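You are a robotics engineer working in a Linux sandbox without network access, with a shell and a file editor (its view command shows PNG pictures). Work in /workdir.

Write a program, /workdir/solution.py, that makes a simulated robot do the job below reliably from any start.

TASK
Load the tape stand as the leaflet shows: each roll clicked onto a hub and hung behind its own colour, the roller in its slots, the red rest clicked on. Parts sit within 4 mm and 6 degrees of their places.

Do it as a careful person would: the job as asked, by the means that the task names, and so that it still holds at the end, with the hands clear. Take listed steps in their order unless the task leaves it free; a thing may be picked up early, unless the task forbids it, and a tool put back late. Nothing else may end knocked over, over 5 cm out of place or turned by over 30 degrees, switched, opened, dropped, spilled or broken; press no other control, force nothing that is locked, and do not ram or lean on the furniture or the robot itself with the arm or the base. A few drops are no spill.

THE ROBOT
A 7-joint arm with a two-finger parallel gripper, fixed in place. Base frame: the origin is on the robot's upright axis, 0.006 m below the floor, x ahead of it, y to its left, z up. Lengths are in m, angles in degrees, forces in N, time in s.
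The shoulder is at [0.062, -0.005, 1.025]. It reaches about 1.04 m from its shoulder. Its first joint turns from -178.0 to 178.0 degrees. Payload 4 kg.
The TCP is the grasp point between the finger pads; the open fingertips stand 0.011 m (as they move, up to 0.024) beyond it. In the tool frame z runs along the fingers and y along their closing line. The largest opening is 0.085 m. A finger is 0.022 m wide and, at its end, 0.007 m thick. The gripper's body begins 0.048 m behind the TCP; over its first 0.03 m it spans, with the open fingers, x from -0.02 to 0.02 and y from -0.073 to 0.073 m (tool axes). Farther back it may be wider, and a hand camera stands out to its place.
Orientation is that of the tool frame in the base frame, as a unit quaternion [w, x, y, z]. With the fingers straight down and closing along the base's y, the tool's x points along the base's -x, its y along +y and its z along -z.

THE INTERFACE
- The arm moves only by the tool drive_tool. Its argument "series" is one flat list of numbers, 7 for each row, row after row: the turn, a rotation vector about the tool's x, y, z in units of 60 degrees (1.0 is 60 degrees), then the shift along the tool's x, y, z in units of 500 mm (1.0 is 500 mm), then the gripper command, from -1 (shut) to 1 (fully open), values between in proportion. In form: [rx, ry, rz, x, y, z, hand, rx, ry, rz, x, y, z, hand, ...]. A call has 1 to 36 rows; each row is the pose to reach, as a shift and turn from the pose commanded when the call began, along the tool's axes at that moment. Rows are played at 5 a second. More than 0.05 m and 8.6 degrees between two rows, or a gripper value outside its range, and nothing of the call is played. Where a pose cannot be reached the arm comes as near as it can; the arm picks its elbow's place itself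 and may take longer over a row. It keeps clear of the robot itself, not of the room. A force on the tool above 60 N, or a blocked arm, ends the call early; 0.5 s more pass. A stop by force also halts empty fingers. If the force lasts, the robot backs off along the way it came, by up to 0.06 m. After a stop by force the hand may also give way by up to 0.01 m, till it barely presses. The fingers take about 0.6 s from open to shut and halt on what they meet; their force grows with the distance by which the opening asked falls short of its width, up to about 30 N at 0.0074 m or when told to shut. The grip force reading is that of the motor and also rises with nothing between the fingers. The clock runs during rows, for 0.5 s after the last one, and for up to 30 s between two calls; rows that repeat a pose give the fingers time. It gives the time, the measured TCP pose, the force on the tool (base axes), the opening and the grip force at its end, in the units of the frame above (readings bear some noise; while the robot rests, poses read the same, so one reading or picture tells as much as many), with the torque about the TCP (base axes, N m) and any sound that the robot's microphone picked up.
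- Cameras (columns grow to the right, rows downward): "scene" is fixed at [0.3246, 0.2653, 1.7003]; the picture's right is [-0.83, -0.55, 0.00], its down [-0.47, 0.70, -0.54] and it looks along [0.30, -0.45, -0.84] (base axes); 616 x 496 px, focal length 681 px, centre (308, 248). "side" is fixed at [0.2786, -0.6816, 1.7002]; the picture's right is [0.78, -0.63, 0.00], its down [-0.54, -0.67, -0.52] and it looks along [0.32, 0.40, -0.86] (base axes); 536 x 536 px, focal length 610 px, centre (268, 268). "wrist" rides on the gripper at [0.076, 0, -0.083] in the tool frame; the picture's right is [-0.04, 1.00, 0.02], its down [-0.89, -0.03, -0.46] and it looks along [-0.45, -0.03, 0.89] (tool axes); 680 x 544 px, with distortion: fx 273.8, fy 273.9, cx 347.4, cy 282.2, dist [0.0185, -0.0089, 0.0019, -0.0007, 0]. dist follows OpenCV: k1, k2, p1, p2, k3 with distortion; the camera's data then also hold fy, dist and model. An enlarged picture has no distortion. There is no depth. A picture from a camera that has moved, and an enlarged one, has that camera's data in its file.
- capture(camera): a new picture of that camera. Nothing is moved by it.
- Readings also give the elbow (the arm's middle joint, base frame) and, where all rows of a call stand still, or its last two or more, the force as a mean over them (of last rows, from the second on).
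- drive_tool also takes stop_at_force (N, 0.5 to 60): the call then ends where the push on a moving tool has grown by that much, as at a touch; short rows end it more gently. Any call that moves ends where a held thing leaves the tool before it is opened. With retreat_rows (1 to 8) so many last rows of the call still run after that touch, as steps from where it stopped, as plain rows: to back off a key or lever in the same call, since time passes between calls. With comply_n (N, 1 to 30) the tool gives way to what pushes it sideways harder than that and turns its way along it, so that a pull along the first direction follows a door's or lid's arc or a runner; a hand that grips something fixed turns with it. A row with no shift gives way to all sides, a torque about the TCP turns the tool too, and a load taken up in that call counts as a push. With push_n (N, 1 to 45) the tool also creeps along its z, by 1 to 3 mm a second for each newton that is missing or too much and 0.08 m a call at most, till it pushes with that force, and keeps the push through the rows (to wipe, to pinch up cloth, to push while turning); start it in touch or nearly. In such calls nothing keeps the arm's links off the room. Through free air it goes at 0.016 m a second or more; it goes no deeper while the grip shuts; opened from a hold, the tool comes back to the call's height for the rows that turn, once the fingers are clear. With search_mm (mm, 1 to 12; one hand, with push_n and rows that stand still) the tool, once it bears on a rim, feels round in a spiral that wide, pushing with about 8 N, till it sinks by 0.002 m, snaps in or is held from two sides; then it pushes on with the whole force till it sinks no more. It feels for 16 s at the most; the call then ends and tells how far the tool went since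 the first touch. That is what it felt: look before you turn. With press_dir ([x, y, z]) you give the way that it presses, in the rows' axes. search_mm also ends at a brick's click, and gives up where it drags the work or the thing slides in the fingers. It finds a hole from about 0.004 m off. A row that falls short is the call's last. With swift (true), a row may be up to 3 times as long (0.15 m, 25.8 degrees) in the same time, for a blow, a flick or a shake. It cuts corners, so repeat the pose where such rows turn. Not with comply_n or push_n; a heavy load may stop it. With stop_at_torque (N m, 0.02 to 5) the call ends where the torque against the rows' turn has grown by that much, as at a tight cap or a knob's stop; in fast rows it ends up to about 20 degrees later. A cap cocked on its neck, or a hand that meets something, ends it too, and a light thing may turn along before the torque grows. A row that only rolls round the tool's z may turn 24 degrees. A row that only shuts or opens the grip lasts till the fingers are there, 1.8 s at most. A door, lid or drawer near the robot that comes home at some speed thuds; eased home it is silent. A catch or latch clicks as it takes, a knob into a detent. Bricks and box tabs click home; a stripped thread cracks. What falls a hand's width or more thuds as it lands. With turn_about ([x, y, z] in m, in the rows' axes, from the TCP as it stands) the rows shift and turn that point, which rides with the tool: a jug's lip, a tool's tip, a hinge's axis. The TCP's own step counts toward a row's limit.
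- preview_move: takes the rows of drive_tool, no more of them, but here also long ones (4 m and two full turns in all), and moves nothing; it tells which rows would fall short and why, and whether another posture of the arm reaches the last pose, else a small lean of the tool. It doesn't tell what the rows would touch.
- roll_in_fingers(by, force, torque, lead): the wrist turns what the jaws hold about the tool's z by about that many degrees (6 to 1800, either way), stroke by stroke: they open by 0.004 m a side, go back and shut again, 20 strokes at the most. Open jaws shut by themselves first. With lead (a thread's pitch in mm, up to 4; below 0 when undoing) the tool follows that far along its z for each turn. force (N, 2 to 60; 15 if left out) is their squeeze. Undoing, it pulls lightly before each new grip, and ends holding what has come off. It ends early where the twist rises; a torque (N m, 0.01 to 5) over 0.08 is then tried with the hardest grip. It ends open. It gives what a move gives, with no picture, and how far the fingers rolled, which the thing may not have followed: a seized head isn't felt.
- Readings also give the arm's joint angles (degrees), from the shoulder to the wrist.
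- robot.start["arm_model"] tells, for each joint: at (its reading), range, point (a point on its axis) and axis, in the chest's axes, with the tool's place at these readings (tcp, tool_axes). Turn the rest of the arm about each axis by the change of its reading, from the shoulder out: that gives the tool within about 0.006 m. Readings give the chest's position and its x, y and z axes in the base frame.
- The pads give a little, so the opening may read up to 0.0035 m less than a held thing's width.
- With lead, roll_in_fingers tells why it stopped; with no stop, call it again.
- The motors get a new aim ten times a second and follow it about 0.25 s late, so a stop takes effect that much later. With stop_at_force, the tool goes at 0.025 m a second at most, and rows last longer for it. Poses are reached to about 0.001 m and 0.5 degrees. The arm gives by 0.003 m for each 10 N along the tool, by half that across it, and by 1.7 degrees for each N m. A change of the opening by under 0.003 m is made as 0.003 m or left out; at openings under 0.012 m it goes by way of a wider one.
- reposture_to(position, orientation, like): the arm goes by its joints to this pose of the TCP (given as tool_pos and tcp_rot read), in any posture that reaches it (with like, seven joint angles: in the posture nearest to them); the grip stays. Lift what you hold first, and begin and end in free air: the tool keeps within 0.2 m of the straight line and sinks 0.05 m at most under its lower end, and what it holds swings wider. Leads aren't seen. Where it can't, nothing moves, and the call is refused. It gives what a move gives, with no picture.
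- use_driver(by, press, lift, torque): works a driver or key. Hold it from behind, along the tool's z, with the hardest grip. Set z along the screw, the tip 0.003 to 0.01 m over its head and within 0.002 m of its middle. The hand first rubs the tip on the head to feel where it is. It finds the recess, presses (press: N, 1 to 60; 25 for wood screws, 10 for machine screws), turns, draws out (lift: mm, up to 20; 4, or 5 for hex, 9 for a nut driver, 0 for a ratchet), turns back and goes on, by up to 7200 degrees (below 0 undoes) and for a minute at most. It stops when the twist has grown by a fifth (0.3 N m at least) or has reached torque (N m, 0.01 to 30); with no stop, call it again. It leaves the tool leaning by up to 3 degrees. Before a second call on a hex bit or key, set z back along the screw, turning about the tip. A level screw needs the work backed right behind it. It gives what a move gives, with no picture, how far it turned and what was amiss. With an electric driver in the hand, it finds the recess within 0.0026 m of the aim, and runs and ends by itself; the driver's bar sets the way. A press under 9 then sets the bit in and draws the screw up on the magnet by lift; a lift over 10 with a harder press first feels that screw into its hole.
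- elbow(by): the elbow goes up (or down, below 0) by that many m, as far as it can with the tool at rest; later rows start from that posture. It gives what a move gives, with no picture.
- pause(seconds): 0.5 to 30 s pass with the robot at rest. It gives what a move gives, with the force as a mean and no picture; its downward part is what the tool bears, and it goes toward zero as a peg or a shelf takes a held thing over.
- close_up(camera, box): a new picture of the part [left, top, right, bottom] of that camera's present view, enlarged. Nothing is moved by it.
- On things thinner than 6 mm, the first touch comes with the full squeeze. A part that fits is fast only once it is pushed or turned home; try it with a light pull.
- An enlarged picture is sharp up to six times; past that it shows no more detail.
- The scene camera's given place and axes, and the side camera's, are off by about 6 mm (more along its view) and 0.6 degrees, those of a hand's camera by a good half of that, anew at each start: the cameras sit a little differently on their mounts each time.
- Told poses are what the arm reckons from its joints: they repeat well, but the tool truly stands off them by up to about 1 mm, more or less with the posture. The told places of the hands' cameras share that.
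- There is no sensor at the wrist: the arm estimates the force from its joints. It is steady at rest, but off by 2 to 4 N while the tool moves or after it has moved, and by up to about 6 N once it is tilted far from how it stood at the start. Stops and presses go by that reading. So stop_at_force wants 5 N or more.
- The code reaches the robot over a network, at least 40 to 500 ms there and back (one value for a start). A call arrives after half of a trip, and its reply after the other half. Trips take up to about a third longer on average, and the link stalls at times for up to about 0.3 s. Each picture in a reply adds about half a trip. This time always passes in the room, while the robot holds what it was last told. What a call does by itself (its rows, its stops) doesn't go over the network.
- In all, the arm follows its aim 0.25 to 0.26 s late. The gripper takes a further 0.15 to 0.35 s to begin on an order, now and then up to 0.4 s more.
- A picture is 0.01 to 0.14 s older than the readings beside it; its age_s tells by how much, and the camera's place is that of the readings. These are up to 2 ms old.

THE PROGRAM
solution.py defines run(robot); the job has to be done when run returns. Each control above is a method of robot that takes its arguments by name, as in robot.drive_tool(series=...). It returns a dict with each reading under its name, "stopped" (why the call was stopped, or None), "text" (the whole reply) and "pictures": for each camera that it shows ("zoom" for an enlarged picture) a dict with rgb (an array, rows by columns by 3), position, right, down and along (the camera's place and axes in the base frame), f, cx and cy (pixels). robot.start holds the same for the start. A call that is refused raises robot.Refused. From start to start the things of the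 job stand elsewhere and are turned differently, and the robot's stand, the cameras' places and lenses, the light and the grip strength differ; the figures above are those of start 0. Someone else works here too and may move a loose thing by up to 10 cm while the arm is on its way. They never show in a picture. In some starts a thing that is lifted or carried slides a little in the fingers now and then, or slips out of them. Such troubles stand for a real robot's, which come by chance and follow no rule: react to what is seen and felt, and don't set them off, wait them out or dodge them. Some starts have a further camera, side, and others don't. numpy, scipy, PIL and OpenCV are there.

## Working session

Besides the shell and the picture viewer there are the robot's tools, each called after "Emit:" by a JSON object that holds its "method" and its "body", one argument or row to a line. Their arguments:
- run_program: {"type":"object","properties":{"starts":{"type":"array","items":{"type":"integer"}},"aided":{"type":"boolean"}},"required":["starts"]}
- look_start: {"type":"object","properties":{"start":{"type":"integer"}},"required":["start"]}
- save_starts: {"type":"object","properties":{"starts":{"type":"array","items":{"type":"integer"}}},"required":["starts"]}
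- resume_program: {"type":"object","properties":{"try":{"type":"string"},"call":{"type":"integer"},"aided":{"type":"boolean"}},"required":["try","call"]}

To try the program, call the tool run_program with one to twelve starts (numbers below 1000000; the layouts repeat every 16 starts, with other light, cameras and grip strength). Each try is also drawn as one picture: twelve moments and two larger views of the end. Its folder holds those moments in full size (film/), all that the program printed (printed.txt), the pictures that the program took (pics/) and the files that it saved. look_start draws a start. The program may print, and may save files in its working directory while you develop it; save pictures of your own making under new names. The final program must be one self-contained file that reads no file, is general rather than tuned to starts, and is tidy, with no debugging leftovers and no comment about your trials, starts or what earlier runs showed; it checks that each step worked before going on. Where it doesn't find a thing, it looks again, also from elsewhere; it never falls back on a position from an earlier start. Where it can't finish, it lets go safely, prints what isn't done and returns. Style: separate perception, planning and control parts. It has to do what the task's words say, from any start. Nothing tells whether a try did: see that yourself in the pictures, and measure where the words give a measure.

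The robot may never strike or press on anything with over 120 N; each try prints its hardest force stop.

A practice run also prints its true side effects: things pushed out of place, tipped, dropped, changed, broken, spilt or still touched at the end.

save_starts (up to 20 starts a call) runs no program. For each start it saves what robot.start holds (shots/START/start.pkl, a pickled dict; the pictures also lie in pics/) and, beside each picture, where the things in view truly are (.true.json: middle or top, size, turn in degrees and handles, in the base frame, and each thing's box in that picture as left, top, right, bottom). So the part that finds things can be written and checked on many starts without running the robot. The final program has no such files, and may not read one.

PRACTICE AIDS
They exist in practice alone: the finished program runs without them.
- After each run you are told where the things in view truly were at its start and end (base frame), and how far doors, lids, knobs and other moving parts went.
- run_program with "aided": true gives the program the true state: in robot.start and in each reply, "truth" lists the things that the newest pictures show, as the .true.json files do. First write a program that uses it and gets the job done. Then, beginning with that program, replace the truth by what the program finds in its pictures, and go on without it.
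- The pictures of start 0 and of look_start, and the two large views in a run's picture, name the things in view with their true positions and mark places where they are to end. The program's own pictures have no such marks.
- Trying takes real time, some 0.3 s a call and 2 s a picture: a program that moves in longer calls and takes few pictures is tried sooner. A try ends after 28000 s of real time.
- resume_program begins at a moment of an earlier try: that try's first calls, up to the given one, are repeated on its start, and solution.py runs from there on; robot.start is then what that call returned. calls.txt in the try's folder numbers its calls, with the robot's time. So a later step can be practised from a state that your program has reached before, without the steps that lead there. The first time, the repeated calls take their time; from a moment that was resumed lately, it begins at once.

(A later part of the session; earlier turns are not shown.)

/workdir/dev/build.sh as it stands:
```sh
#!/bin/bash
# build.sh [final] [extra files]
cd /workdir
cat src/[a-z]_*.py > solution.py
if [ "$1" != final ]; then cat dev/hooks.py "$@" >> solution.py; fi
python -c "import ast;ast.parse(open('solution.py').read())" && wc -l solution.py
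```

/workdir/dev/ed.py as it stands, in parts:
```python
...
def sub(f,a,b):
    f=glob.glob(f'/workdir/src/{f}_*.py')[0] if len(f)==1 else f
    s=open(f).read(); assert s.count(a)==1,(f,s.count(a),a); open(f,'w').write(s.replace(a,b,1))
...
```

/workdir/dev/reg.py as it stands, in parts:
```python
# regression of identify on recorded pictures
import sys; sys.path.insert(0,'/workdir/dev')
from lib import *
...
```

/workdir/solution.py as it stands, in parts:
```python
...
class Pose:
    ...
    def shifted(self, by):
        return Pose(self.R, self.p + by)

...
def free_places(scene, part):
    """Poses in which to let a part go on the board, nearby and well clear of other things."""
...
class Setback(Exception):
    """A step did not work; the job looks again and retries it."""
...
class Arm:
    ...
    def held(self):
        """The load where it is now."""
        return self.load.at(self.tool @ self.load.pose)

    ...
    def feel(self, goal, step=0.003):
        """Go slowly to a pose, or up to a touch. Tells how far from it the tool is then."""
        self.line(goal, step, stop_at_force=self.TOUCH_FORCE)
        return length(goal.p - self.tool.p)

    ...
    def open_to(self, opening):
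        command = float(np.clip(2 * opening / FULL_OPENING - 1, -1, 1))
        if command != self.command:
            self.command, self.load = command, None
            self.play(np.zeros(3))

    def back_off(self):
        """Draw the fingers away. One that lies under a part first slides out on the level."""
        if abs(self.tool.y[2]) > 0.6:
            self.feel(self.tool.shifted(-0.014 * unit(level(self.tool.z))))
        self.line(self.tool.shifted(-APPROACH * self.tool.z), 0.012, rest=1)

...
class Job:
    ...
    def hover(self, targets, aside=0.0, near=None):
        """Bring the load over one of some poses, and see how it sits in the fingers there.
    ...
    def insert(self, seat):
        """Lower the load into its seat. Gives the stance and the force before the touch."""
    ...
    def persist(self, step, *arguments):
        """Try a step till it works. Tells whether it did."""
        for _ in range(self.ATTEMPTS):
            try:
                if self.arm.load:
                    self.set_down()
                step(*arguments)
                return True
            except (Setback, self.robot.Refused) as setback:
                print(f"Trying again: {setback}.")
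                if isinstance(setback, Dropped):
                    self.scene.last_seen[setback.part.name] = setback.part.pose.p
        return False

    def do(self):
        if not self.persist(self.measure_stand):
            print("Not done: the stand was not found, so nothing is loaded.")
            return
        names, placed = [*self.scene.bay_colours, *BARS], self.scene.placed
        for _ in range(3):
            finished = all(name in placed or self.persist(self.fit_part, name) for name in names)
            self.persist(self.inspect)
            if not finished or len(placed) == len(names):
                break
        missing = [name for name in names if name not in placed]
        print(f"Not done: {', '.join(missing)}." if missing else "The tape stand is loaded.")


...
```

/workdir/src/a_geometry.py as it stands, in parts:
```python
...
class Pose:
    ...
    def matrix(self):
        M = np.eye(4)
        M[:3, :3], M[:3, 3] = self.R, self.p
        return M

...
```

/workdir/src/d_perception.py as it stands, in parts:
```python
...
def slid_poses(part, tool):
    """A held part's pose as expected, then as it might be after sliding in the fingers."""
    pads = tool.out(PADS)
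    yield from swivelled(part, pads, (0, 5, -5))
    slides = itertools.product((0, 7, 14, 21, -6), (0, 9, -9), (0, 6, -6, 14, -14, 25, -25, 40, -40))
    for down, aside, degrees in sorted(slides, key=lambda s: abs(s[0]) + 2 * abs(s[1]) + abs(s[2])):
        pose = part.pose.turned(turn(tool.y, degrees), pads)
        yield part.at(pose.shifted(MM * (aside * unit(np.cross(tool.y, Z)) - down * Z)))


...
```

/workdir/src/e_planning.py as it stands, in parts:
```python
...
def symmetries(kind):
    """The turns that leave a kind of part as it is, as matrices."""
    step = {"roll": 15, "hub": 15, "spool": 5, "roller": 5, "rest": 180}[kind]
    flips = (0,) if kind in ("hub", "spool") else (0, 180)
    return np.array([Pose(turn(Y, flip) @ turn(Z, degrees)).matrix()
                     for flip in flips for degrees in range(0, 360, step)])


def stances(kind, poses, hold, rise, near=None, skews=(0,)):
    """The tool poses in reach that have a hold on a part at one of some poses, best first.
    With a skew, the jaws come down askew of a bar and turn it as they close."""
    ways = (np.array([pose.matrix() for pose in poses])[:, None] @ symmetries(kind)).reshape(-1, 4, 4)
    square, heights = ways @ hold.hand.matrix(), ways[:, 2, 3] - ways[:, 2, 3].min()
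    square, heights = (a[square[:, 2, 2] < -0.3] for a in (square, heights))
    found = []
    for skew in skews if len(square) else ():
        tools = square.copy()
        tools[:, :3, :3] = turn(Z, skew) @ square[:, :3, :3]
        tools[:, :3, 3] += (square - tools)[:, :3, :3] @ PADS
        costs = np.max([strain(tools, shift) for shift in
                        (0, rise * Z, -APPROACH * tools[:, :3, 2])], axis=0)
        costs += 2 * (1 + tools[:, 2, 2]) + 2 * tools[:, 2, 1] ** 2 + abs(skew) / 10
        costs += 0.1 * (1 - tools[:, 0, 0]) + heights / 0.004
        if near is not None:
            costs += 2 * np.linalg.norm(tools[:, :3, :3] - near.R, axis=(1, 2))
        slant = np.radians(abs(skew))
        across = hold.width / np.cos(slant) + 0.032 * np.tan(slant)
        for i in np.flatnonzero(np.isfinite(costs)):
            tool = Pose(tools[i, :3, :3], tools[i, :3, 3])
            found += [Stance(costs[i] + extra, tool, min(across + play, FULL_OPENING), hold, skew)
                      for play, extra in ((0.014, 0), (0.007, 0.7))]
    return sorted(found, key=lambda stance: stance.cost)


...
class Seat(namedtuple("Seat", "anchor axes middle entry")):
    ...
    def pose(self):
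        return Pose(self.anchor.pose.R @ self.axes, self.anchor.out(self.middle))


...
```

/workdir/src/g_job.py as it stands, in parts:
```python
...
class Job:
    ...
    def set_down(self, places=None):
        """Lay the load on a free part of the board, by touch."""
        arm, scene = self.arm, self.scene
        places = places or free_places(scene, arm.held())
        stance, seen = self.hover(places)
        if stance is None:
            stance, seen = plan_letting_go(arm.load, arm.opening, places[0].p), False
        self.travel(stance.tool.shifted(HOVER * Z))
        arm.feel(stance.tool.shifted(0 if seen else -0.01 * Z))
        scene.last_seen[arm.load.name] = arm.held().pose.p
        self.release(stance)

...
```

```bash
cd /workdir && cat src/f_control.py dev/hooks.py dev/chaos.py dev/sum.sh dev/mock.py
```

```text
# ======================================================================================
# Control
# ======================================================================================

class Setback(Exception):
    """A step did not work; the job looks again and retries it."""


class Dropped(Setback):
    def __init__(self, part):
        super().__init__(f"the {part.name} slipped out of the fingers")
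        self.part = part


class Arm:
    """Moves the arm and the gripper, and keeps their latest readings."""

    TOUCH_FORCE = 7

    def __init__(self, robot):
        self.robot = robot
        self.command = 1.0
        self.load = None  # The held part, with its pose in the tool frame.
        self.clicks = 0
        self.read(robot.start)

    def read(self, reply):
        w, *xyz = reply["tcp_rot"]
        self.tool = Pose(Rotation.from_quat([*xyz, w]).as_matrix(), reply["tool_pos"])
        self.joints = np.array(reply["joint angles"], float)
        self.force = np.array(reply["contact_force"], float)
        self.opening = float(np.clip(reply["grip_width"], 0, FULL_OPENING))
        self.stopped = reply.get("stopped")
        self.clicks += bool(re.search(r"heard:.*(snap|click)", reply.get("text", "")))
        self.lost_hold = "left the tool" in (self.stopped or "")
        if self.load and (self.lost_hold or self.opening < 0.004):
            part, self.load = self.held(), None
            raise Dropped(part)

    def held(self):
        """The load where it is now."""
        return self.load.at(self.tool @ self.load.pose)

    def play(self, shift, degrees=(0, 0, 0), rows=1, rest=0, **options):
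        """Shift (base axes) and turn (tool axes) the tool in even rows, then rest for some."""
        row = np.r_[np.asarray(degrees) / 60, self.tool.R.T @ shift / 0.5]
        shares = np.minimum(np.arange(1, rows + rest + 1) / rows, 1)
        series = np.c_[np.outer(shares, row), np.full(len(shares), self.command)]
        self.read(self.robot.drive_tool(series=series.ravel().tolist(), **options))

    def line(self, goal, step=0.02, rest=0, **options):
        """Go straight to a pose. Tells whether the way was free."""
        for _ in range(8):
            distance, degrees = self.tool.gap(goal)
            rows = 1 + int(max(distance / step, degrees / 6))
            share = min(rows, 32) / rows
            self.play(share * (goal.p - self.tool.p), share * turn_of(self.tool.R.T @ goal.R),
                      min(rows, 32), rest, **options)
            if (self.stopped or share == 1) and not self.lost_hold:
                break
        return not self.stopped

    def align(self, goal):
        """Go straight to a pose nearby, and correct what the arm misses it by."""
        for _ in range(3):
            distance, degrees = self.tool.gap(goal)
            if distance > 0.0003 or degrees > 0.15:
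                self.line(goal, 0.012, rest=2)

    def feel(self, goal, step=0.003):
        """Go slowly to a pose, or up to a touch. Tells how far from it the tool is then."""
        self.line(goal, step, stop_at_force=self.TOUCH_FORCE)
        return length(goal.p - self.tool.p)

    def swing_to(self, joints):
        """Go by the joints to a posture, in legs short enough to keep to the planned way."""
        legs = 1 + int(abs(joints - self.joints).max() / 70)
        for q in np.linspace(self.joints, joints, legs + 1)[1:]:
            goal = tool_for(q)
            *xyz, w = Rotation.from_matrix(goal.R).as_quat().tolist()
            try:
                self.read(self.robot.reposture_to(position=goal.p.tolist(), orientation=[w, *xyz],
                                                  like=q.tolist()))
            except self.robot.Refused:
                self.line(goal, 0.03)
            if self.stopped:
                raise Setback(f"the arm was stopped on its way: {self.stopped}")

    def open_to(self, opening):
        command = float(np.clip(2 * opening / FULL_OPENING - 1, -1, 1))
        if command != self.command:
            self.command, self.load = command, None
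            self.play(np.zeros(3))

    def back_off(self):
        """Draw the fingers away. One that lies under a part first slides out on the level."""
        if abs(self.tool.y[2]) > 0.6:
            self.feel(self.tool.shifted(-0.014 * unit(level(self.tool.z))))
        self.line(self.tool.shifted(-APPROACH * self.tool.z), 0.012, rest=1)

    def press(self, unloaded, limit, travel):
        """Push down harder and harder, giving way sideways, till there is a click, the
        force reaches a limit or the tool has gone too far. Tells whether it clicked."""
        start, clicks, pushed = self.tool.p, self.clicks, np.zeros(3)
        for _ in range(20):
            force = self.force - unloaded
            if self.clicks > clicks or force[2] > limit or start[2] - self.tool.p[2] > travel:
                break
            shift = 0.00015 * level(force) - 0.0025 * Z
            self.play(shift, rest=1)
            pushed = np.zeros(3) if self.stopped else pushed + shift
        self.play(self.tool.p - start - pushed, rows=4, rest=1)
        return self.clicks > clicks


class Camera:
    """Takes pictures with the hand camera."""

    def __init__(self, robot, arm):
        self.robot, self.arm = robot, arm
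        self.lens = robot.start["pictures"]["wrist"]
        self.bracket = arm.tool.inverse() @ told_camera(self.lens)
        self.correction = Pose()

    def take(self, points=None, margin=0.015):
        """A picture of all that is in view, or an enlarged one round some points."""
        size = np.array(np.shape(self.lens["rgb"])[1::-1])
        low, high = np.zeros(2), size
        if points is not None:
            local = (self.arm.tool @ self.bracket @ self.correction).into(points)
            zoom = self.lens["f"] / np.maximum(local[:, 2:], 0.03)
            pixels = local[:, :2] * zoom + (self.lens["cx"], self.lens["cy"])
            low = np.clip((pixels - margin * zoom).min(0), 0, size)
            high = np.clip((pixels + margin * zoom).max(0), 0, size)
            half = np.maximum(high - low, max(size[0] / 6, (high - low).max() / 2)) / 2
            middle = np.clip((low + high) / 2, half, size - half)
            low, high = middle - half, middle + half
        reply = self.robot.close_up(camera="wrist", box=[int(v) for v in (*low, *high)])
        return Picture(reply["pictures"]["zoom"], self.bracket, self.correction, self.arm.opening)

# ---------------- dev hooks ----------------
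import pickle, time, traceback
np.set_printoptions(precision=1, suppress=True, linewidth=200)
_G = {"job": None, "truth": {}, "n": 0, "t": 0}
_L = []
import builtins
def _log(*a): _L.append(" ".join(map(str, (f"[{_G['n']} {_G['t']:.0f}s]", *a))))
def print(*a): _log("PRINT", *a); builtins.print(*a)
def _d(t):
    if t is None: return "None"
    sc = _G["job"].scene
    a = axis_of(t); p = t.pose.p * 1e3
    if sc: p = sc.stand.pose.into(t.pose.p) * 1e3; a = sc.stand.pose.R.T @ a
    s = f"{t.kind or 'fix'}/{t.colour or ''} {p} tilt {angle(a, Z):.1f} hd {heading(a):.1f}"
    if t.kind == "rest": s += f" up {angle(t.pose.z, Z):.1f}"
    T = [x for x in _G["truth"] or [] if t.name and t.name in x["name"]]
    if T:
        x = min(T, key=lambda x: length(t.pose.p - x["centre"]))
        s += f" ERR {(t.pose.p - x['centre']) * 1e3} Ttilt {x.get('tilt')}"
    return s
def _th(t): return t and (t.kind, t.colour, t.pose.matrix())
def _state():
    j = _G["job"]; sc = j.scene
    return dict(cor=j.camera.correction.matrix(), br=j.camera.bracket.matrix(), tool=j.arm.tool.matrix(), opening=j.arm.opening, load=_th(j.arm.load),
                who=[f.name for f in traceback.extract_stack()[-9:-3] if f.name != "g"],
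                scene=sc and dict(stand=sc.stand.pose.matrix(), scale=sc.scale, loose=[_th(t) for t in sc.loose], placed=[_th(t) for t in sc.placed.values()], mounted=set(sc.clicked)))
class _Rec:
    def __init__(s, robot):
        s._r = robot; s.start = robot.start; s.Refused = robot.Refused; s.calls = [("start", {}, s._strip(robot.start))]
    def _strip(s, r):
        r = dict(r); r["pictures"] = {k: {a: b for a, b in v.items() if a != "rgb"} for k, v in (r.get("pictures") or {}).items()}; return r
    def __getattr__(s, name):
        def call(**kw):
            _G["n"] += 1
            try: r = getattr(s._r, name)(**kw)
            except s.Refused as e:
                s.calls.append((name, kw, str(e))); _log("REFUSED", name, e); raise
            s.calls.append((name, kw, s._strip(r)))
            if name == "close_up": s.calls[-1][2]["state"] = _state()
            _G["t"] = r.get("t", _G["t"])
            if r.get("pictures"): _G["truth"] = r.get("truth")
            else:
                ex = [l for l in r["text"].split("\n") if l and not l.startswith(("t:", "tool_pos", "tcp_rot", "contact_f", "wrist_t", "grip_", "joint", "elbow", "chest", "mean", "force"))]
                ex = [l for l in ex if not re.match(r"(played|done|moved|ok)", l, re.I)]
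                if r.get("stopped") or any(w in r["text"] for w in ("heard", "reach", "short")): _log("NOTE", name, [e[:70] for e in ex], "F", r["contact_force"], "w", r["grip_width"])
            return r
        return call
def _wrap(owner, name, after, before=None):
    f = owner[name] if isinstance(owner, dict) else getattr(owner, name)
    def g(*a, **k):
        if before: before(*a, **k)
        t = time.process_time(); r = f(*a, **k); _G["cpu"] = time.process_time() - t
        if after: after(r, *a, **k)
        return r
    if isinstance(owner, dict): owner[name] = g
    else: setattr(owner, name, g)
def _st(s):
    if s is None: return "None"
    return f"cost {s.cost:.1f} tilt {angle(s.tool.z, -Z):.0f} camhd {heading(s.tool.x):.0f} hold {s.hold.hand.p * 1e3} open {s.opening * 1e3:.0f} skew {s.skew} q {joints_for(s.tool.matrix())[0].round()} cpu {_G['cpu']:.1f}"
_g = globals()
def _fit(r, thing, pic, *a, **k): _G["fit"] = r; _G["pic"] = pic
_wrap(_g, "fit", _fit)
_wrap(_g, "best_fit", lambda r, g, *a, **k: _G.update(fit=r))
_wrap(_g, "calibrate", lambda r, s: _log("calib", len(s), f"sup {_G['fit'].support:.2f}", r[0].pose.p * 1e3, f"scale {r[0].scale * 1e3:.4f}", r[1].p * 1e3, turn_of(r[1].R), f"worst {r[2]:.2f}"))
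_wrap(_g, "identify", lambda r, g, *a, **k: _G["job"].robot.calls[-1][2]["state"].update(guesses=[_th(t) for t in g], found=_th(r)) or _log("identify", "OK" if r else "no", len(g), f"sup {_G['fit'].support:.2f}", _d(r or _G["fit"].thing), f"cpu {_G['cpu']:.1f}"))
for _n in ("plan_grip", "plan_tamping"): _wrap(_g, _n, lambda r, *a, _n=_n, **k: _log(_n, _st(r)))
_wrap(_g, "plan_placing", lambda r, *a, **k: (r is None or len(a) < 5 or a[4] is None) and _log("plan_placing", _st(r)))
_wrap(_g, "plan_route", lambda r, sc, *a: (r is None or _G["cpu"] > 2) and _log("route", r and [round(tool_for(q).p[2] - sc.stand.pose.p[2], 3) for q in r], f"cpu {_G['cpu']:.1f}"))
def _lb(j, *a): _G["load"] = j.arm.load
def _la(r, j, *a):
    a, b = _G["load"], j.arm.load
    _log("load", f"sup {_G['fit'].support:.2f}", "slid", (b.pose.p - a.pose.p) * 1e3, f"{angle(axis_of(a), axis_of(b)):.1f}deg", _d(b.at(j.arm.tool @ b.pose)), f"w {j.arm.opening * 1e3:.1f} cpu {_G['cpu']:.1f}")
_wrap(Job, "look_at_load", _la, _lb)
_wrap(Job, "look_at_seat", lambda r, j, s: _log("seat", f"sup {_G['fit'].support:.2f}", (r.pose.p - s.pose.p) * 1e3, turn_of(r.pose.R @ s.pose.R.T)))
_wrap(Job, "is_in_place", lambda r, j, s, *a: _log("seated", r, f"sup {_G['fit'].support:.2f}", (_G["fit"].thing.pose.p - s.pose.p) * 1e3, _d(_G["fit"].thing)))
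_wrap(Job, "survey", lambda r, j, *a: _log("surveyed", [t.name for t in j.scene.loose], f"cpu {_G['cpu']:.1f}"))
_wrap(Job, "fit_part", None, lambda j, n: _log("=== STEP", n))
_wrap(Arm, "feel", lambda r, a, g, *b: _log("feel", (a.tool.p - g.p) * 1e3, f"{a.tool.gap(g)[1]:.2f}deg F", a.force))
_wrap(Arm, "open_to", lambda r, a, w: w == 0 and _log(f"closed {a.opening * 1e3:.1f} F", a.force))
def _pb(a, *r): _G["press"] = []; _G["p0"] = a.tool.p
def _pa(r, a, *x): _log("press", r, " ".join(_G.pop("press")))
_wrap(Arm, "press", _pa, _pb)
_wrap(Arm, "play", lambda r, a, *x, **k: "press" in _G and _G["press"].append(f"({(a.tool.p - _G['p0'])[2] * 1e3:.1f}:{a.force[0]:.0f},{a.force[1]:.0f},{a.force[2]:.0f})"))
_wrap(Job, "__init__", lambda r, j, robot: _G.update(job=j))
_run = run
def run(robot):
    rec = _Rec(robot); _G.update(n=0, t=0)
    try: _run(rec)
    except Exception: print(traceback.format_exc())
    finally:
        _log("END cpu", round(time.process_time()))
        if type(robot).__name__ != "Replay": pickle.dump(rec.calls, open("calls.pkl", "wb")); open("log.txt", "w").write("\n".join(_L) + "\n")

# ---------------- staged releases, to practise recovery ----------------
_C = {}
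def _cinit(r, j, robot):
    _C["rng"] = np.random.default_rng(int(np.asarray(robot.start["pictures"]["wrist"]["rgb"]).sum()))
    _C["todo"] = {"roll": 1, "spool": 2, "roller": 1, "rest": 1, "hub": 1}; _C["done"] = set()
_wrap(Job, "__init__", _cinit)
_travel = Job.travel
def _ctravel(j, goal):
    arm, rng = j.arm, _C["rng"]
    ld = arm.load
    if ld and _C["todo"][ld.kind] and (ld.kind, ld.name) not in _C["done"]:
        _C["todo"][ld.kind] -= 1; _C["done"].add((ld.kind, ld.name))
        f = rng.uniform(0.05, 1.1)
        route = plan_route(j.scene, arm.tool, goal, ld)
        if f > 1: _travel(j, goal)
        else:
            arm.line(tool_for(route[0])); k = f * (len(route) - 1); i = int(k)
            for q in route[1:i + 1]: arm.swing_to(q)
            arm.swing_to(route[i] + (k - i) * (route[i + 1] - route[i]))
        part = arm.held(); _log("STAGED RELEASE", round(f, 2), _d(part))
        arm.open_to(min(FULL_OPENING, arm.opening + 0.03)); arm.play(np.zeros(3), rest=4)
        raise Dropped(part)
    _travel(j, goal)
Job.travel = _ctravel
def print(*a): _log("PRINT", *a); (not a[0].startswith("Trying")) and builtins.print(*a)
#!/bin/bash
# sum.sh RUNPREFIX : setbacks with the line before
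for d in /workdir/runs/$1*; do echo "== $(basename $d) $(tail -1 $d/log.txt)"; grep -B${2:-1} -E "Trying|Traceback|Not done" $d/log.txt | grep -v '^--' | head -${3:-10} | cut -c1-170; done
# the real job logic on random layouts, with a kinematic arm and perfect perception
import lib
from lib import *
import io,contextlib
def layout(seed):
    g=np.random.default_rng(seed); w=g.uniform(-1,1)
    k=(0.955+0.085*w+g.uniform(-.035,.035))*MM
    yaw=g.uniform(-13,13); e=g.beta(.5,.5,2)
    if seed%2: e=1-0.15*g.random(2)
    p=turn(Z,yaw)@(.575+.13*e[0],-.095-.21*e[1],0.765+0.06*w+g.uniform(-.055,.055))
    sc=Scene(Thing(STAND,Pose(turn(Z,yaw),p),k),list(TAPE_COLOURS)); S=sc.stand; R=S.pose.R
    sc.note(sc.part('roller',None,Pose(R@turn(X,90),S.out((-55,-282,14)))))
    def put(mk):
        for _ in range(300):
            t=mk()
            if Room(sc).around(t)>0.004 and sc.gap_under(t)>-0.0008: return sc.loose.append(t)
        raise ValueError
    for i,so in enumerate(sc.sockets):
        if g.random()<0.1:
            A,h=LYING['hub'][g.choice([1,1,2])]
            put(lambda: sc.part('hub',None,Pose(turn(Z,g.uniform(0,360))@A,so.out(turn(Z,g.uniform(0,360))@(g.uniform(30,50),0,h)))))
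        else: sc.note(sc.part('hub',None,seat_in_socket(so).pose))
    for c,y in zip(g.permutation(TAPE_COLOURS),(185,278,370)):
        put(lambda: sc.part('roll',str(c),Pose(p=S.out((g.uniform(35,100),y+g.uniform(-20,20),9.5)))))
    put(lambda: sc.part('rest',None,Pose(turn(Z,g.uniform(0,360)),S.out((g.uniform(10,110),g.uniform(-390,-260),7.9)))))
    return sc
class Robot:
    class Refused(Exception): pass
class A(Arm):
    def __init__(s): s.tool=Pose(turn(Y,180),(.45,.29,1.05)); s.load=None; s.clicks=0; s.opening=.085; s.force=np.zeros(3); s.stopped=None; s.lost_hold=False; s.command=1
    def play(s,shift,degrees=(0,0,0),*a,**k): s.tool=Pose(s.tool.R@spin(np.radians(degrees)),s.tool.p+shift); s.check()
    def check(s):
        q=joints_for(s.tool.matrix())[0]
        if length(tool_for(q).p-s.tool.p)>.001 or abs(q[3])>147 or abs(q[5])>120: W['notes'].append(f'unreach {q.round()}')
    def swing_to(s,q):
        if s.load:
            a=joints_for(s.tool.matrix())[0]
            for m in np.linspace(a,q,12): W['path'].append((s.load.kind,*W['sc'].stand.pose.into((tool_for(m)@s.load.pose).p)))
        s.tool=tool_for(q); s.check()
    def press(s,*a): s.clicks+=1
    def open_to(s,w):
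        if s.load:
            t=s.held(); s.load=None
            if t.kind=='hub' and angle(t.pose.z,Z)>20: t=t.at(Pose(turn(Z,heading(t.pose.z))@LYING['hub'][1][0],np.r_[t.pose.p[:2],W['sc'].stand.out((0,0,21.2))[2]]))
            W['sc'].loose.append(t)
        if w==0 and W.get('grip'):
            part,grip=W.pop('grip'); W['sc'].forget(part); w=grip.hold.width
            if grip.skew: W['sc'].loose.append(part.at(s.tool@grip.hold.hand.inverse()))
        s.opening=w
BR=state(calls('013_start100'),32).br
class Cam:
    bracket=BR
    def take(s,*a): return None
class J(Job):
    ATTEMPTS=4
    def __init__(s): s.robot=Robot; s.arm=A(); s.camera=Cam(); s.scene=None; s.angles=deque(s.SEARCH_ANGLES)
    def measure_stand(s):
        s.arm.tool=Pose(turn(Y,-30)@DOWN,(.42,0,1.14)); s.scene=Scene(W['sc'].stand,list(TAPE_COLOURS))
        n=sum(s.view(s.scene.stand.out((0,0,30)),*v) for v in s.STAND_VIEWS)
        if n<4: W['notes'].append(f'views {n}')
    def survey(s,name):
        for t in W['sc'].loose:
            if s.scene.missing(t.name)>0 and not any(Scene.same(t,o) for o in s.scene.loose) and (t.name in BARS)==(name in BARS): s.scene.note(t)
    def mount_roll(s,c):
        Job.mount_roll(s,c); sp=s.scene.named(c)[0]; W['sc'].forget(s.scene.part('hub',None,sp.pose)); W['sc'].note(sp)
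    def look_at_load(s): return True
    def look_at_seat(s,seat): return seat
    def is_in_place(s,p): return True
_pg=lib.plan_grip
def pg(sc,part,t):
    g=_pg(sc,part,t); W['grip']=g and (part,g); return g
lib.plan_grip=pg
lib.identify=lambda gs,pic,sc: min((t for t in W['sc'].loose if t.name==gs[0].name),key=lambda t:length(t.pose.p-gs[0].pose.p))
W={}
def one(seed):
    try: W.update(sc=layout(seed),notes=[],path=[])
    except ValueError: return None
    sc=W['sc']; o=io.StringIO(); hubs=[round(angle(t.pose.z,Z)) for t in sc.named('hub')]
    with contextlib.redirect_stdout(o): J().do()
    L=o.getvalue().replace('Trying again: ','').split('\n')[:-1]
    L=[l for l in L if 'the hub could' not in l]
    if len(L)>1 or W['notes'] or 'loaded' not in L[-1]: print(seed,sc.stand.pose.p.round(2),round(heading(sc.stand.pose.x)),round(sc.scale*1e3,2),hubs,list(dict.fromkeys(L)),W['notes'][:2],flush=True)
    return 'loaded' in L[-1],W['path']
if __name__=='__main__':
    from multiprocessing import Pool
    R=[r for r in Pool(2).map(one,range(int(sys.argv[1]),int(sys.argv[2])),1) if r]
    print('ok',sum(r[0] for r in R),'of',len(R))
    for k in SHAPES:
        P=np.array([p[1:] for r in R for p in r[1] if p[0]==k])*1e3
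        if len(P): print(k,'x',np.percentile(P[:,0],(5,25,50,95)).round(),'z',np.percentile(P[:,2],(5,50,95)).round())
```

```bash
cd /workdir && cat dev/ed.py && cat > /tmp/e.py <<'EOF'
import sys; sys.path.insert(0,'/workdir/dev')
from ed import *
sub('g','''        places = places or free_places(scene, arm.held())
        stance, seen = self.hover(places)
''','''        places = places or free_places(scene, arm.held())
        if not places:
            raise Setback(f"there is no free place for the {arm.load.name}")
        stance, seen = self.hover(places)
''')
sub('g','''        missing = [name for name in names if name not in placed]
''','''        if self.arm.load:
            self.arm.lower_and_let_go()
        missing = [name for name in names if name not in placed]
''')
sub('f','''    def press(self, unloaded''','''    def lower_and_let_go(self):
        """Lower the load where it is till it touches something, and leave it there."""
        self.load = None
        self.feel(self.tool.shifted(-0.4 * Z), 0.005)
        self.open_to(self.opening + 0.02)
        self.back_off()

    def press(self, unloaded''')
EOF
python /tmp/e.py && dev/build.sh && awk 'length>100{print FILENAME": "FNR}' src/*.py; python -m pyflakes solution.py 2>&1 | head
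```

```text
import glob
def sub(f,a,b):
    f=glob.glob(f'/workdir/src/{f}_*.py')[0] if len(f)==1 else f
    s=open(f).read(); assert s.count(a)==1,(f,s.count(a),a); open(f,'w').write(s.replace(a,b,1))
def between(f,a,b,new):
    "replace from start of a up to (not including) b"
    f=glob.glob(f'/workdir/src/{f}_*.py')[0] if len(f)==1 else f
    s=open(f).read(); i=s.index(a); j=s.index(b,i+1) if b else len(s); open(f,'w').write(s[:i]+new+s[j:])
2014 solution.py
src/d_perception.py: 431
src/e_planning.py: 211
python3.13: No module named pyflakes
```

```bash
cd /workdir && grep -n "lower_and_let_go\|no free place" src/*.py && cat > /tmp/e.py <<'EOF'
import sys; sys.path.insert(0,'/workdir/dev')
from ed import *
sub('d','''    slides = itertools.product((0, 7, 14, 21, -6), (0, 9, -9), (0, 6, -6, 14, -14, 25, -25, 40, -40))
''','''    slides = itertools.product((0, 7, 14, 21, -6), (0, 9, -9),
                               (0, 6, -6, 14, -14, 25, -25, 40, -40))
''')
sub('e','''    ways = (np.array([pose.matrix() for pose in poses])[:, None] @ symmetries(kind)).reshape(-1, 4, 4)
''','''    frames = np.array([pose.matrix() for pose in poses])
    ways = (frames[:, None] @ symmetries(kind)).reshape(-1, 4, 4)
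''')
EOF
python /tmp/e.py && dev/build.sh && ls runs | tail -3
```

```text
src/f_control.py:103:    def lower_and_let_go(self):
src/g_job.py:229:            raise Setback(f"there is no free place for the {arm.load.name}")
src/g_job.py:364:            self.arm.lower_and_let_go()
2016 solution.py
013_start109
013_start110
013_start111
```

Emit:
{"method": "run_program", "body": {
  "starts": [112,113,114,115,116,117,118,119,120,121,122,124]
}}

```text
start 112: the program ran to its end; ended at 481 s after 323 calls; force stops 0; side effects: none; picture: runs/014_start112/film.png
truly, at the start (base frame, m): tape hub middle [0.644, -0.155, 0.728], turned -96.0 degrees; tape hub middle [0.652, -0.081, 0.728], turned -96.0 degrees; tape hub middle [0.661, -0.007, 0.728], turned -176.0 degrees; guide roller middle [0.59, -0.565, 0.719], turned -6.0 degrees; pink marking tape roll middle [0.734, -0.169, 0.714], turned -99.0 degrees; green marking tape roll middle [0.744, -0.091, 0.714], turned 141.0 degrees; orange marking tape roll middle [0.779, -0.01, 0.714], turned -100.0 degrees; red tape rest middle [0.646, -0.628, 0.713], turned 63.0 degrees
truly, at the end (base frame, m): tape hub middle [0.696, -0.385, 0.755], turned -6.0 degrees; tape hub middle [0.703, -0.329, 0.755], turned -6.0 degrees; tape hub middle [0.709, -0.273, 0.755], turned 174.0 degrees; guide roller middle [0.654, -0.325, 0.743], turned -6.0 degrees; pink marking tape roll middle [0.709, -0.273, 0.755], turned -6.0 degrees; green marking tape roll middle [0.703, -0.329, 0.755], turned 174.0 degrees; orange marking tape roll middle [0.696, -0.385, 0.755], turned -6.0 degrees; red tape rest middle [0.626, -0.321, 0.746], turned 84.0 degrees; tape stand base middle [0.665, -0.325,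 0.734], turned -96.0 degrees; tape stand parts board middle [0.679, -0.327, 0.706], turned -96.0 degrees; tape stand leaflet middle [0.924, -0.285, 0.811], turned -100.0 degrees
The tape stand is loaded.

start 113: the program ran to its end; ended at 444 s after 288 calls; force stops 0; side effects: none; picture: runs/014_start113/film.png
truly, at the start (base frame, m): tape hub middle [0.532, -0.144, 0.874], turned -99.0 degrees; tape hub middle [0.546, -0.06, 0.874], turned -99.0 degrees; tape hub middle [0.559, 0.023, 0.874], turned -99.0 degrees; guide roller middle [0.448, -0.602, 0.865], turned -9.0 degrees; pink marking tape roll middle [0.617, -0.152, 0.859], turned 35.0 degrees; green marking tape roll middle [0.659, -0.09, 0.859], turned 108.0 degrees; orange marking tape roll middle [0.68, 0.026, 0.859], turned 112.0 degrees; red tape rest middle [0.562, -0.648, 0.858], turned -97.0 degrees
truly, at the end (base frame, m): tape hub middle [0.578, -0.406, 0.905], turned -9.0 degrees; tape hub middle [0.589, -0.343, 0.905], turned -9.0 degrees; tape hub middle [0.599, -0.281, 0.905], turned 171.0 degrees; guide roller middle [0.534, -0.336, 0.891], turned 171.0 degrees; pink marking tape roll middle [0.599, -0.281, 0.905], turned -9.0 degrees; green marking tape roll middle [0.589, -0.343, 0.905], turned 171.0 degrees; orange marking tape roll middle [0.578, -0.406, 0.905], turned 171.0 degrees; red tape rest middle [0.502, -0.329, 0.896], turned -99.0 degrees; tape stand base middle [0.546, -0.337, 0.882], turned -99.0 degrees; tape stand parts board middle [0.561, -0.339, 0.85], turned -99.0 degrees; tape stand leaflet middle [0.823, -0.414, 0.986], turned -102.0 degrees
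The tape stand is loaded.

start 114: the program ran to its end; ended at 430 s after 293 calls; force stops 0; side effects: none; picture: runs/014_start114/film.png
truly, at the start (base frame, m): tape hub middle [0.57, 0.075, 0.872], turned -86.0 degrees; tape hub middle [0.564, 0.16, 0.872], turned -86.0 degrees; tape hub middle [0.557, 0.244, 0.872], turned -86.0 degrees; guide roller middle [0.596, -0.394, 0.862], turned 4.0 degrees; pink marking tape roll middle [0.693, 0.074, 0.857], turned 110.0 degrees; green marking tape roll middle [0.675, 0.182, 0.857], turned 8.0 degrees; orange marking tape roll middle [0.664, 0.255, 0.857], turned -121.0 degrees; red tape rest middle [0.699, -0.439, 0.855], turned 103.0 degrees; tape stand base middle [0.629, -0.111, 0.88], turned -86.0 degrees; tape stand parts board middle [0.644, -0.11, 0.848], turned -86.0 degrees
truly, at the end (base frame, m): tape hub middle [0.677, -0.172, 0.903], turned 4.0 degrees; tape hub middle [0.672, -0.107, 0.903], turned -176.0 degrees; tape hub middle [0.667, -0.044, 0.903], turned -176.0 degrees; guide roller middle [0.616, -0.112, 0.889], turned 4.0 degrees; pink marking tape roll middle [0.667, -0.044, 0.903], turned -176.0 degrees; green marking tape roll middle [0.672, -0.107, 0.903], turned 4.0 degrees; orange marking tape roll middle [0.677, -0.172, 0.903], turned -176.0 degrees; red tape rest middle [0.585, -0.115, 0.893], turned 94.0 degrees; tape stand base middle [0.629, -0.111, 0.88], turned -86.0 degrees; tape stand parts board middle [0.644, -0.11, 0.848], turned -86.0 degrees; tape stand leaflet middle [0.921, -0.093, 0.994], turned -90.0 degrees
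The tape stand is loaded.

start 115: the program ran to its end; ended at 523 s after 340 calls; force stops 0; side effects: none; picture: runs/014_start115/film.png
truly, at the start (base frame, m): tape hub middle [0.589, -0.037, 0.75], turned -113.0 degrees; tape hub middle [0.568, 0.067, 0.749], turned 42.0 degrees; tape hub middle [0.591, 0.111, 0.75], turned -91.0 degrees; guide roller middle [0.575, -0.447, 0.741], turned -1.0 degrees; pink marking tape roll middle [0.699, -0.062, 0.736], turned 101.0 degrees; green marking tape roll middle [0.68, 0.045, 0.736], turned 134.0 degrees; orange marking tape roll middle [0.688, 0.116, 0.736], turned -47.0 degrees; red tape rest middle [0.679, -0.478, 0.735], turned -131.0 degrees; tape stand base middle [0.626, -0.204, 0.756], turned -91.0 degrees; tape stand parts board middle [0.639, -0.204, 0.728], turned -91.0 degrees
truly, at the end (base frame, m): tape hub middle [0.664, -0.26, 0.777], turned 179.0 degrees; tape hub middle [0.664, -0.203, 0.777], turned 179.0 degrees; tape hub middle [0.665, -0.148, 0.777], turned 179.0 degrees; guide roller middle [0.616, -0.204, 0.764], turned -1.0 degrees; pink marking tape roll middle [0.665, -0.148, 0.777], turned 179.0 degrees; green marking tape roll middle [0.664, -0.203, 0.777], turned 179.0 degrees; orange marking tape roll middle [0.664, -0.26, 0.777], turned -1.0 degrees; red tape rest middle [0.587, -0.203, 0.768], turned -91.0 degrees; tape stand base middle [0.626, -0.204, 0.756], turned -91.0 degrees; tape stand parts board middle [0.639, -0.204, 0.728], turned -91.0 degrees; tape stand leaflet middle [0.899, -0.306, 0.839], turned -93.0 degrees
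The tape stand is loaded.

start 116: the program ran to its end; ended at 526 s after 305 calls; force stops 0; side effects: none; picture: runs/014_start116/film.png
truly, at the start (base frame, m): tape hub middle [0.644, -0.114, 0.772], turned -92.0 degrees; tape hub middle [0.646, -0.027, 0.772], turned -92.0 degrees; tape hub middle [0.648, 0.061, 0.772], turned -91.0 degrees; guide roller middle [0.621, -0.597, 0.762], turned -2.0 degrees; pink marking tape roll middle [0.763, 0.046, 0.756], turned 119.0 degrees; green marking tape roll middle [0.749, -0.038, 0.756], turned -7.0 degrees; orange marking tape roll middle [0.76, -0.11, 0.756], turned 128.0 degrees; red tape rest middle [0.742, -0.668, 0.754], turned -103.0 degrees
truly, at the end (base frame, m): tape hub middle [0.727, -0.377, 0.804], turned -2.0 degrees; tape hub middle [0.73, -0.311, 0.804], turned -1.0 degrees; tape hub middle [0.731, -0.246, 0.804], turned -2.0 degrees; guide roller middle [0.672, -0.311, 0.789], turned -2.0 degrees; pink marking tape roll middle [0.731, -0.246, 0.804], turned 179.0 degrees; green marking tape roll middle [0.73, -0.311, 0.804], turned -1.0 degrees; orange marking tape roll middle [0.727, -0.377, 0.804], turned 179.0 degrees; red tape rest middle [0.639, -0.309, 0.794], turned -92.0 degrees; tape stand base middle [0.685, -0.311, 0.78], turned -91.0 degrees; tape stand parts board middle [0.7, -0.311, 0.747], turned -92.0 degrees; tape stand leaflet middle [0.975, -0.231, 0.863], turned -90.0 degrees
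The tape stand is loaded.

start 117: the program ran to its end; ended at 506 s after 308 calls; force stops 0; side effects: none; picture: runs/014_start117/film.png
truly, at the start (base frame, m): tape hub middle [0.609, 0.156, 0.871], turned -79.0 degrees; tape hub middle [0.593, 0.241, 0.871], turned -79.0 degrees; tape hub middle [0.577, 0.326, 0.871], turned -79.0 degrees; guide roller middle [0.687, -0.316, 0.862], turned 11.0 degrees; pink marking tape roll middle [0.707, 0.189, 0.856], turned 102.0 degrees; green marking tape roll middle [0.707, 0.356, 0.856], turned -101.0 degrees; orange marking tape roll middle [0.7, 0.261, 0.856], turned 118.0 degrees; red tape rest middle [0.816, -0.397, 0.854], turned 129.0 degrees; tape stand base middle [0.69, -0.025, 0.879], turned -79.0 degrees
truly, at the end (base frame, m): tape hub middle [0.745, -0.081, 0.903], turned -169.0 degrees; tape hub middle [0.733, -0.017, 0.903], turned -169.0 degrees; tape hub middle [0.721, 0.047, 0.903], turned -169.0 degrees; guide roller middle [0.676, -0.027, 0.889], turned 11.0 degrees; pink marking tape roll middle [0.721, 0.047, 0.903], turned -169.0 degrees; green marking tape roll middle [0.733, -0.017, 0.903], turned -169.0 degrees; orange marking tape roll middle [0.745, -0.081, 0.903], turned 11.0 degrees; red tape rest middle [0.645, -0.034, 0.893], turned 101.0 degrees; tape stand base middle [0.69, -0.025, 0.879], turned -79.0 degrees; tape stand parts board middle [0.705, -0.023, 0.847], turned -79.0 degrees; tape stand leaflet middle [0.968, 0.024, 0.98], turned -80.0 degrees
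The tape stand is loaded.

start 118: the program ran to its end; ended at 477 s after 287 calls; force stops 0; side effects: none; picture: runs/014_start118/film.png
truly, at the start (base frame, m): tape hub middle [0.542, 0.077, 0.696], turned -84.0 degrees; tape hub middle [0.535, 0.155, 0.696], turned -84.0 degrees; tape hub middle [0.527, 0.233, 0.696], turned -84.0 degrees; guide roller middle [0.575, -0.355, 0.687], turned 6.0 degrees; pink marking tape roll middle [0.656, 0.239, 0.682], turned -50.0 degrees; green marking tape roll middle [0.664, 0.096, 0.682], turned 40.0 degrees; orange marking tape roll middle [0.63, 0.167, 0.682], turned -158.0 degrees; red tape rest middle [0.656, -0.376, 0.681], turned -119.0 degrees
truly, at the end (base frame, m): tape hub middle [0.646, -0.147, 0.725], turned 6.0 degrees; tape hub middle [0.641, -0.089, 0.725], turned -174.0 degrees; tape hub middle [0.634, -0.03, 0.725], turned -174.0 degrees; guide roller middle [0.588, -0.093, 0.712], turned 5.0 degrees; pink marking tape roll middle [0.634, -0.03, 0.725], turned -174.0 degrees; green marking tape roll middle [0.641, -0.089, 0.725], turned 6.0 degrees; orange marking tape roll middle [0.646, -0.147, 0.725], turned -174.0 degrees; red tape rest middle [0.559, -0.097, 0.716], turned 96.0 degrees; tape stand base middle [0.6, -0.093, 0.703], turned -84.0 degrees; tape stand parts board middle [0.614, -0.092, 0.674], turned -84.0 degrees; tape stand leaflet middle [0.855, -0.04, 0.79], turned -82.0 degrees
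Trying again: the roller is not where it was.
The tape stand is loaded.

start 119: the program ran to its end; ended at 491 s after 269 calls; force stops 0; side effects: none; picture: runs/014_start119/film.png
truly, at the start (base frame, m): tape hub middle [0.602, 0.046, 0.791], turned -94.0 degrees; tape hub middle [0.607, 0.131, 0.791], turned -94.0 degrees; tape hub middle [0.613, 0.216, 0.791], turned -94.0 degrees; guide roller middle [0.562, -0.424, 0.781], turned -4.0 degrees; pink marking tape roll middle [0.724, 0.114, 0.776], turned 177.0 degrees; green marking tape roll middle [0.743, 0.224, 0.776], turned 86.0 degrees; orange marking tape roll middle [0.712, 0.031, 0.776], turned 83.0 degrees; red tape rest middle [0.692, -0.431, 0.774], turned 103.0 degrees; tape stand base middle [0.635, -0.147, 0.799], turned -94.0 degrees; tape stand parts board middle [0.65, -0.148, 0.767], turned -94.0 degrees
truly, at the end (base frame, m): tape hub middle [0.602, 0.046, 0.791], turned -94.0 degrees; tape hub middle [0.607, 0.131, 0.791], turned -94.0 degrees; tape hub middle [0.613, 0.216, 0.791], turned -94.0 degrees; guide roller middle [0.562, -0.424, 0.781], turned -4.0 degrees; pink marking tape roll middle [0.724, 0.114, 0.776], turned 177.0 degrees; green marking tape roll middle [0.743, 0.224, 0.776], turned 86.0 degrees; orange marking tape roll middle [0.712, 0.031, 0.776], turned 83.0 degrees; red tape rest middle [0.692, -0.431, 0.774], turned 103.0 degrees; tape stand base middle [0.635, -0.147, 0.799], turned -94.0 degrees; tape stand parts board middle [0.65, -0.148, 0.767], turned -94.0 degrees; tape stand leaflet middle [0.928, -0.204, 0.879], turned -88.0 degrees
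Trying again: the pink is not where it was.
Trying again: the pink is not where it was.
Trying again: the pink is not where it was.
Trying again: the pink is not where it was.
Trying again: the fingers did not get hold of the pink.
Trying again: the fingers did not get hold of the pink.
Trying again: the fingers did not get hold of the pink.
Trying again: the fingers did not get hold of the pink.
Trying again: the fingers did not get hold of the pink.
Trying again: the fingers did not get hold of the pink.
Trying again: the fingers did not get hold of the pink.
Trying again: the fingers did not get hold of the pink.
Not done: pink, green, orange, roller, rest.

start 120: the program ran to its end; ended at 536 s after 345 calls; force stops 0; side effects: none; picture: runs/014_start120/film.png
truly, at the start (base frame, m): tape hub middle [0.61, -0.077, 0.876], turned -88.0 degrees; tape hub middle [0.608, 0.012, 0.876], turned -88.0 degrees; tape hub middle [0.605, 0.101, 0.876], turned -175.0 degrees; guide roller middle [0.613, -0.569, 0.865], turned 2.0 degrees; pink marking tape roll middle [0.718, 0.022, 0.86], turned -125.0 degrees; green marking tape roll middle [0.72, 0.098, 0.86], turned -116.0 degrees; orange marking tape roll middle [0.723, -0.08, 0.86], turned -74.0 degrees; red tape rest middle [0.733, -0.629, 0.858], turned 99.0 degrees; tape stand base middle [0.662, -0.274, 0.884], turned -88.0 degrees; tape stand parts board middle [0.678, -0.274, 0.85], turned -88.0 degrees
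truly, at the end (base frame, m): tape hub middle [0.71, -0.34, 0.908], turned -178.0 degrees; tape hub middle [0.708, -0.272, 0.908], turned 2.0 degrees; tape hub middle [0.706, -0.206, 0.908], turned -178.0 degrees; guide roller middle [0.65, -0.275, 0.894], turned 2.0 degrees; pink marking tape roll middle [0.706, -0.206, 0.908], turned -178.0 degrees; green marking tape roll middle [0.708, -0.272, 0.908], turned -178.0 degrees; orange marking tape roll middle [0.71, -0.34, 0.908], turned 1.0 degrees; red tape rest middle [0.615, -0.276, 0.898], turned 91.0 degrees; tape stand base middle [0.663, -0.274, 0.884], turned -88.0 degrees; tape stand parts board middle [0.678, -0.274, 0.85], turned -88.0 degrees; tape stand leaflet middle [0.948, -0.258, 0.981], turned -88.0 degrees
Trying again: the green does not go into its seat as it is held.
The tape stand is loaded.

start 121: the program ran to its end; ended at 480 s after 305 calls; force stops 0; side effects: none; picture: runs/014_start121/film.png
truly, at the start (base frame, m): tape hub middle [0.65, -0.084, 0.759], turned -97.0 degrees; tape hub middle [0.66, -0.008, 0.759], turned -97.0 degrees; tape hub middle [0.669, 0.068, 0.759], turned -97.0 degrees; guide roller middle [0.59, -0.504, 0.75], turned -7.0 degrees; pink marking tape roll middle [0.754, 0.067, 0.745], turned 100.0 degrees; green marking tape roll middle [0.756, -0.11, 0.745], turned -32.0 degrees; orange marking tape roll middle [0.765, -0.01, 0.745], turned 172.0 degrees; red tape rest middle [0.685, -0.509, 0.744], turned 46.0 degrees; tape stand base middle [0.67, -0.259, 0.766], turned -97.0 degrees; tape stand parts board middle [0.683, -0.261, 0.737], turned -97.0 degrees
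truly, at the end (base frame, m): tape hub middle [0.702, -0.321, 0.787], turned -7.0 degrees; tape hub middle [0.708, -0.264, 0.787], turned -7.0 degrees; tape hub middle [0.715, -0.206, 0.787], turned 173.0 degrees; guide roller middle [0.658, -0.257, 0.774], turned -7.0 degrees; pink marking tape roll middle [0.715, -0.206, 0.787], turned -7.0 degrees; green marking tape roll middle [0.708, -0.264, 0.787], turned -7.0 degrees; orange marking tape roll middle [0.702, -0.321, 0.787], turned 173.0 degrees; red tape rest middle [0.629, -0.254, 0.778], turned -97.0 degrees; tape stand base middle [0.67, -0.259, 0.766], turned -97.0 degrees; tape stand parts board middle [0.683, -0.261, 0.737], turned -97.0 degrees; tape stand leaflet middle [0.939, -0.289, 0.852], turned -98.0 degrees
Trying again: the pink is not where it was.
The tape stand is loaded.

start 122: the program ran to its end; ended at 479 s after 322 calls; force stops 0; side effects: none; picture: runs/014_start122/film.png
truly, at the start (base frame, m): tape hub middle [0.625, 0.173, 0.786], turned -80.0 degrees; tape hub middle [0.611, 0.251, 0.786], turned -80.0 degrees; tape hub middle [0.597, 0.33, 0.786], turned -5.0 degrees; guide roller middle [0.692, -0.261, 0.777], turned 10.0 degrees; pink marking tape roll middle [0.711, 0.261, 0.772], turned -103.0 degrees; green marking tape roll middle [0.685, 0.349, 0.772], turned 165.0 degrees; orange marking tape roll middle [0.75, 0.187, 0.772], turned 180.0 degrees; red tape rest middle [0.777, -0.271, 0.77], turned 69.0 degrees; tape stand base middle [0.697, 0.006, 0.793], turned -80.0 degrees; tape stand parts board middle [0.711, 0.008, 0.763], turned -80.0 degrees
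truly, at the end (base frame, m): tape hub middle [0.747, -0.045, 0.815], turned 10.0 degrees; tape hub middle [0.737, 0.014, 0.815], turned -170.0 degrees; tape hub middle [0.727, 0.072, 0.815], turned 10.0 degrees; guide roller middle [0.685, 0.004, 0.802], turned 10.0 degrees; pink marking tape roll middle [0.727, 0.072, 0.815], turned -170.0 degrees; green marking tape roll middle [0.737, 0.014, 0.815], turned -170.0 degrees; orange marking tape roll middle [0.747, -0.045, 0.815], turned -170.0 degrees; red tape rest middle [0.656, -0.001, 0.806], turned -80.0 degrees; tape stand base middle [0.697, 0.006, 0.793], turned -80.0 degrees; tape stand parts board middle [0.711, 0.008, 0.763], turned -80.0 degrees; tape stand leaflet middle [0.958, 0.06, 0.877], turned -81.0 degrees
Trying again: the fingers did not get hold of the green.
The tape stand is loaded.

start 124: the program ran to its end; ended at 518 s after 341 calls; force stops 0; side effects: none; picture: runs/014_start124/film.png
truly, at the start (base frame, m): tape hub middle [0.651, 0.065, 0.843], turned 20.0 degrees; tape hub middle [0.614, 0.17, 0.847], turned -85.0 degrees; tape hub middle [0.607, 0.251, 0.847], turned -85.0 degrees; guide roller middle [0.652, -0.362, 0.838], turned 5.0 degrees; pink marking tape roll middle [0.733, 0.269, 0.833], turned -19.0 degrees; green marking tape roll middle [0.746, 0.115, 0.833], turned -160.0 degrees; orange marking tape roll middle [0.716, 0.202, 0.833], turned -172.0 degrees; red tape rest middle [0.773, -0.408, 0.831], turned 44.0 degrees
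truly, at the end (base frame, m): tape hub middle [0.728, -0.147, 0.877], turned 5.0 degrees; tape hub middle [0.721, -0.085, 0.877], turned 5.0 degrees; tape hub middle [0.716, -0.024, 0.877], turned -175.0 degrees; guide roller middle [0.668, -0.09, 0.864], turned 5.0 degrees; pink marking tape roll middle [0.716, -0.024, 0.877], turned 5.0 degrees; green marking tape roll middle [0.721, -0.085, 0.877], turned -175.0 degrees; orange marking tape roll middle [0.728, -0.147, 0.877], turned -175.0 degrees; red tape rest middle [0.638, -0.093, 0.868], turned -85.0 degrees; tape stand base middle [0.681, -0.09, 0.855], turned -85.0 degrees; tape stand parts board middle [0.695, -0.088, 0.824], turned -85.0 degrees; tape stand leaflet middle [0.96, -0.149, 0.955], turned -86.0 degrees
Trying again: the fingers did not get hold of the pink.
The tape stand is loaded.
```

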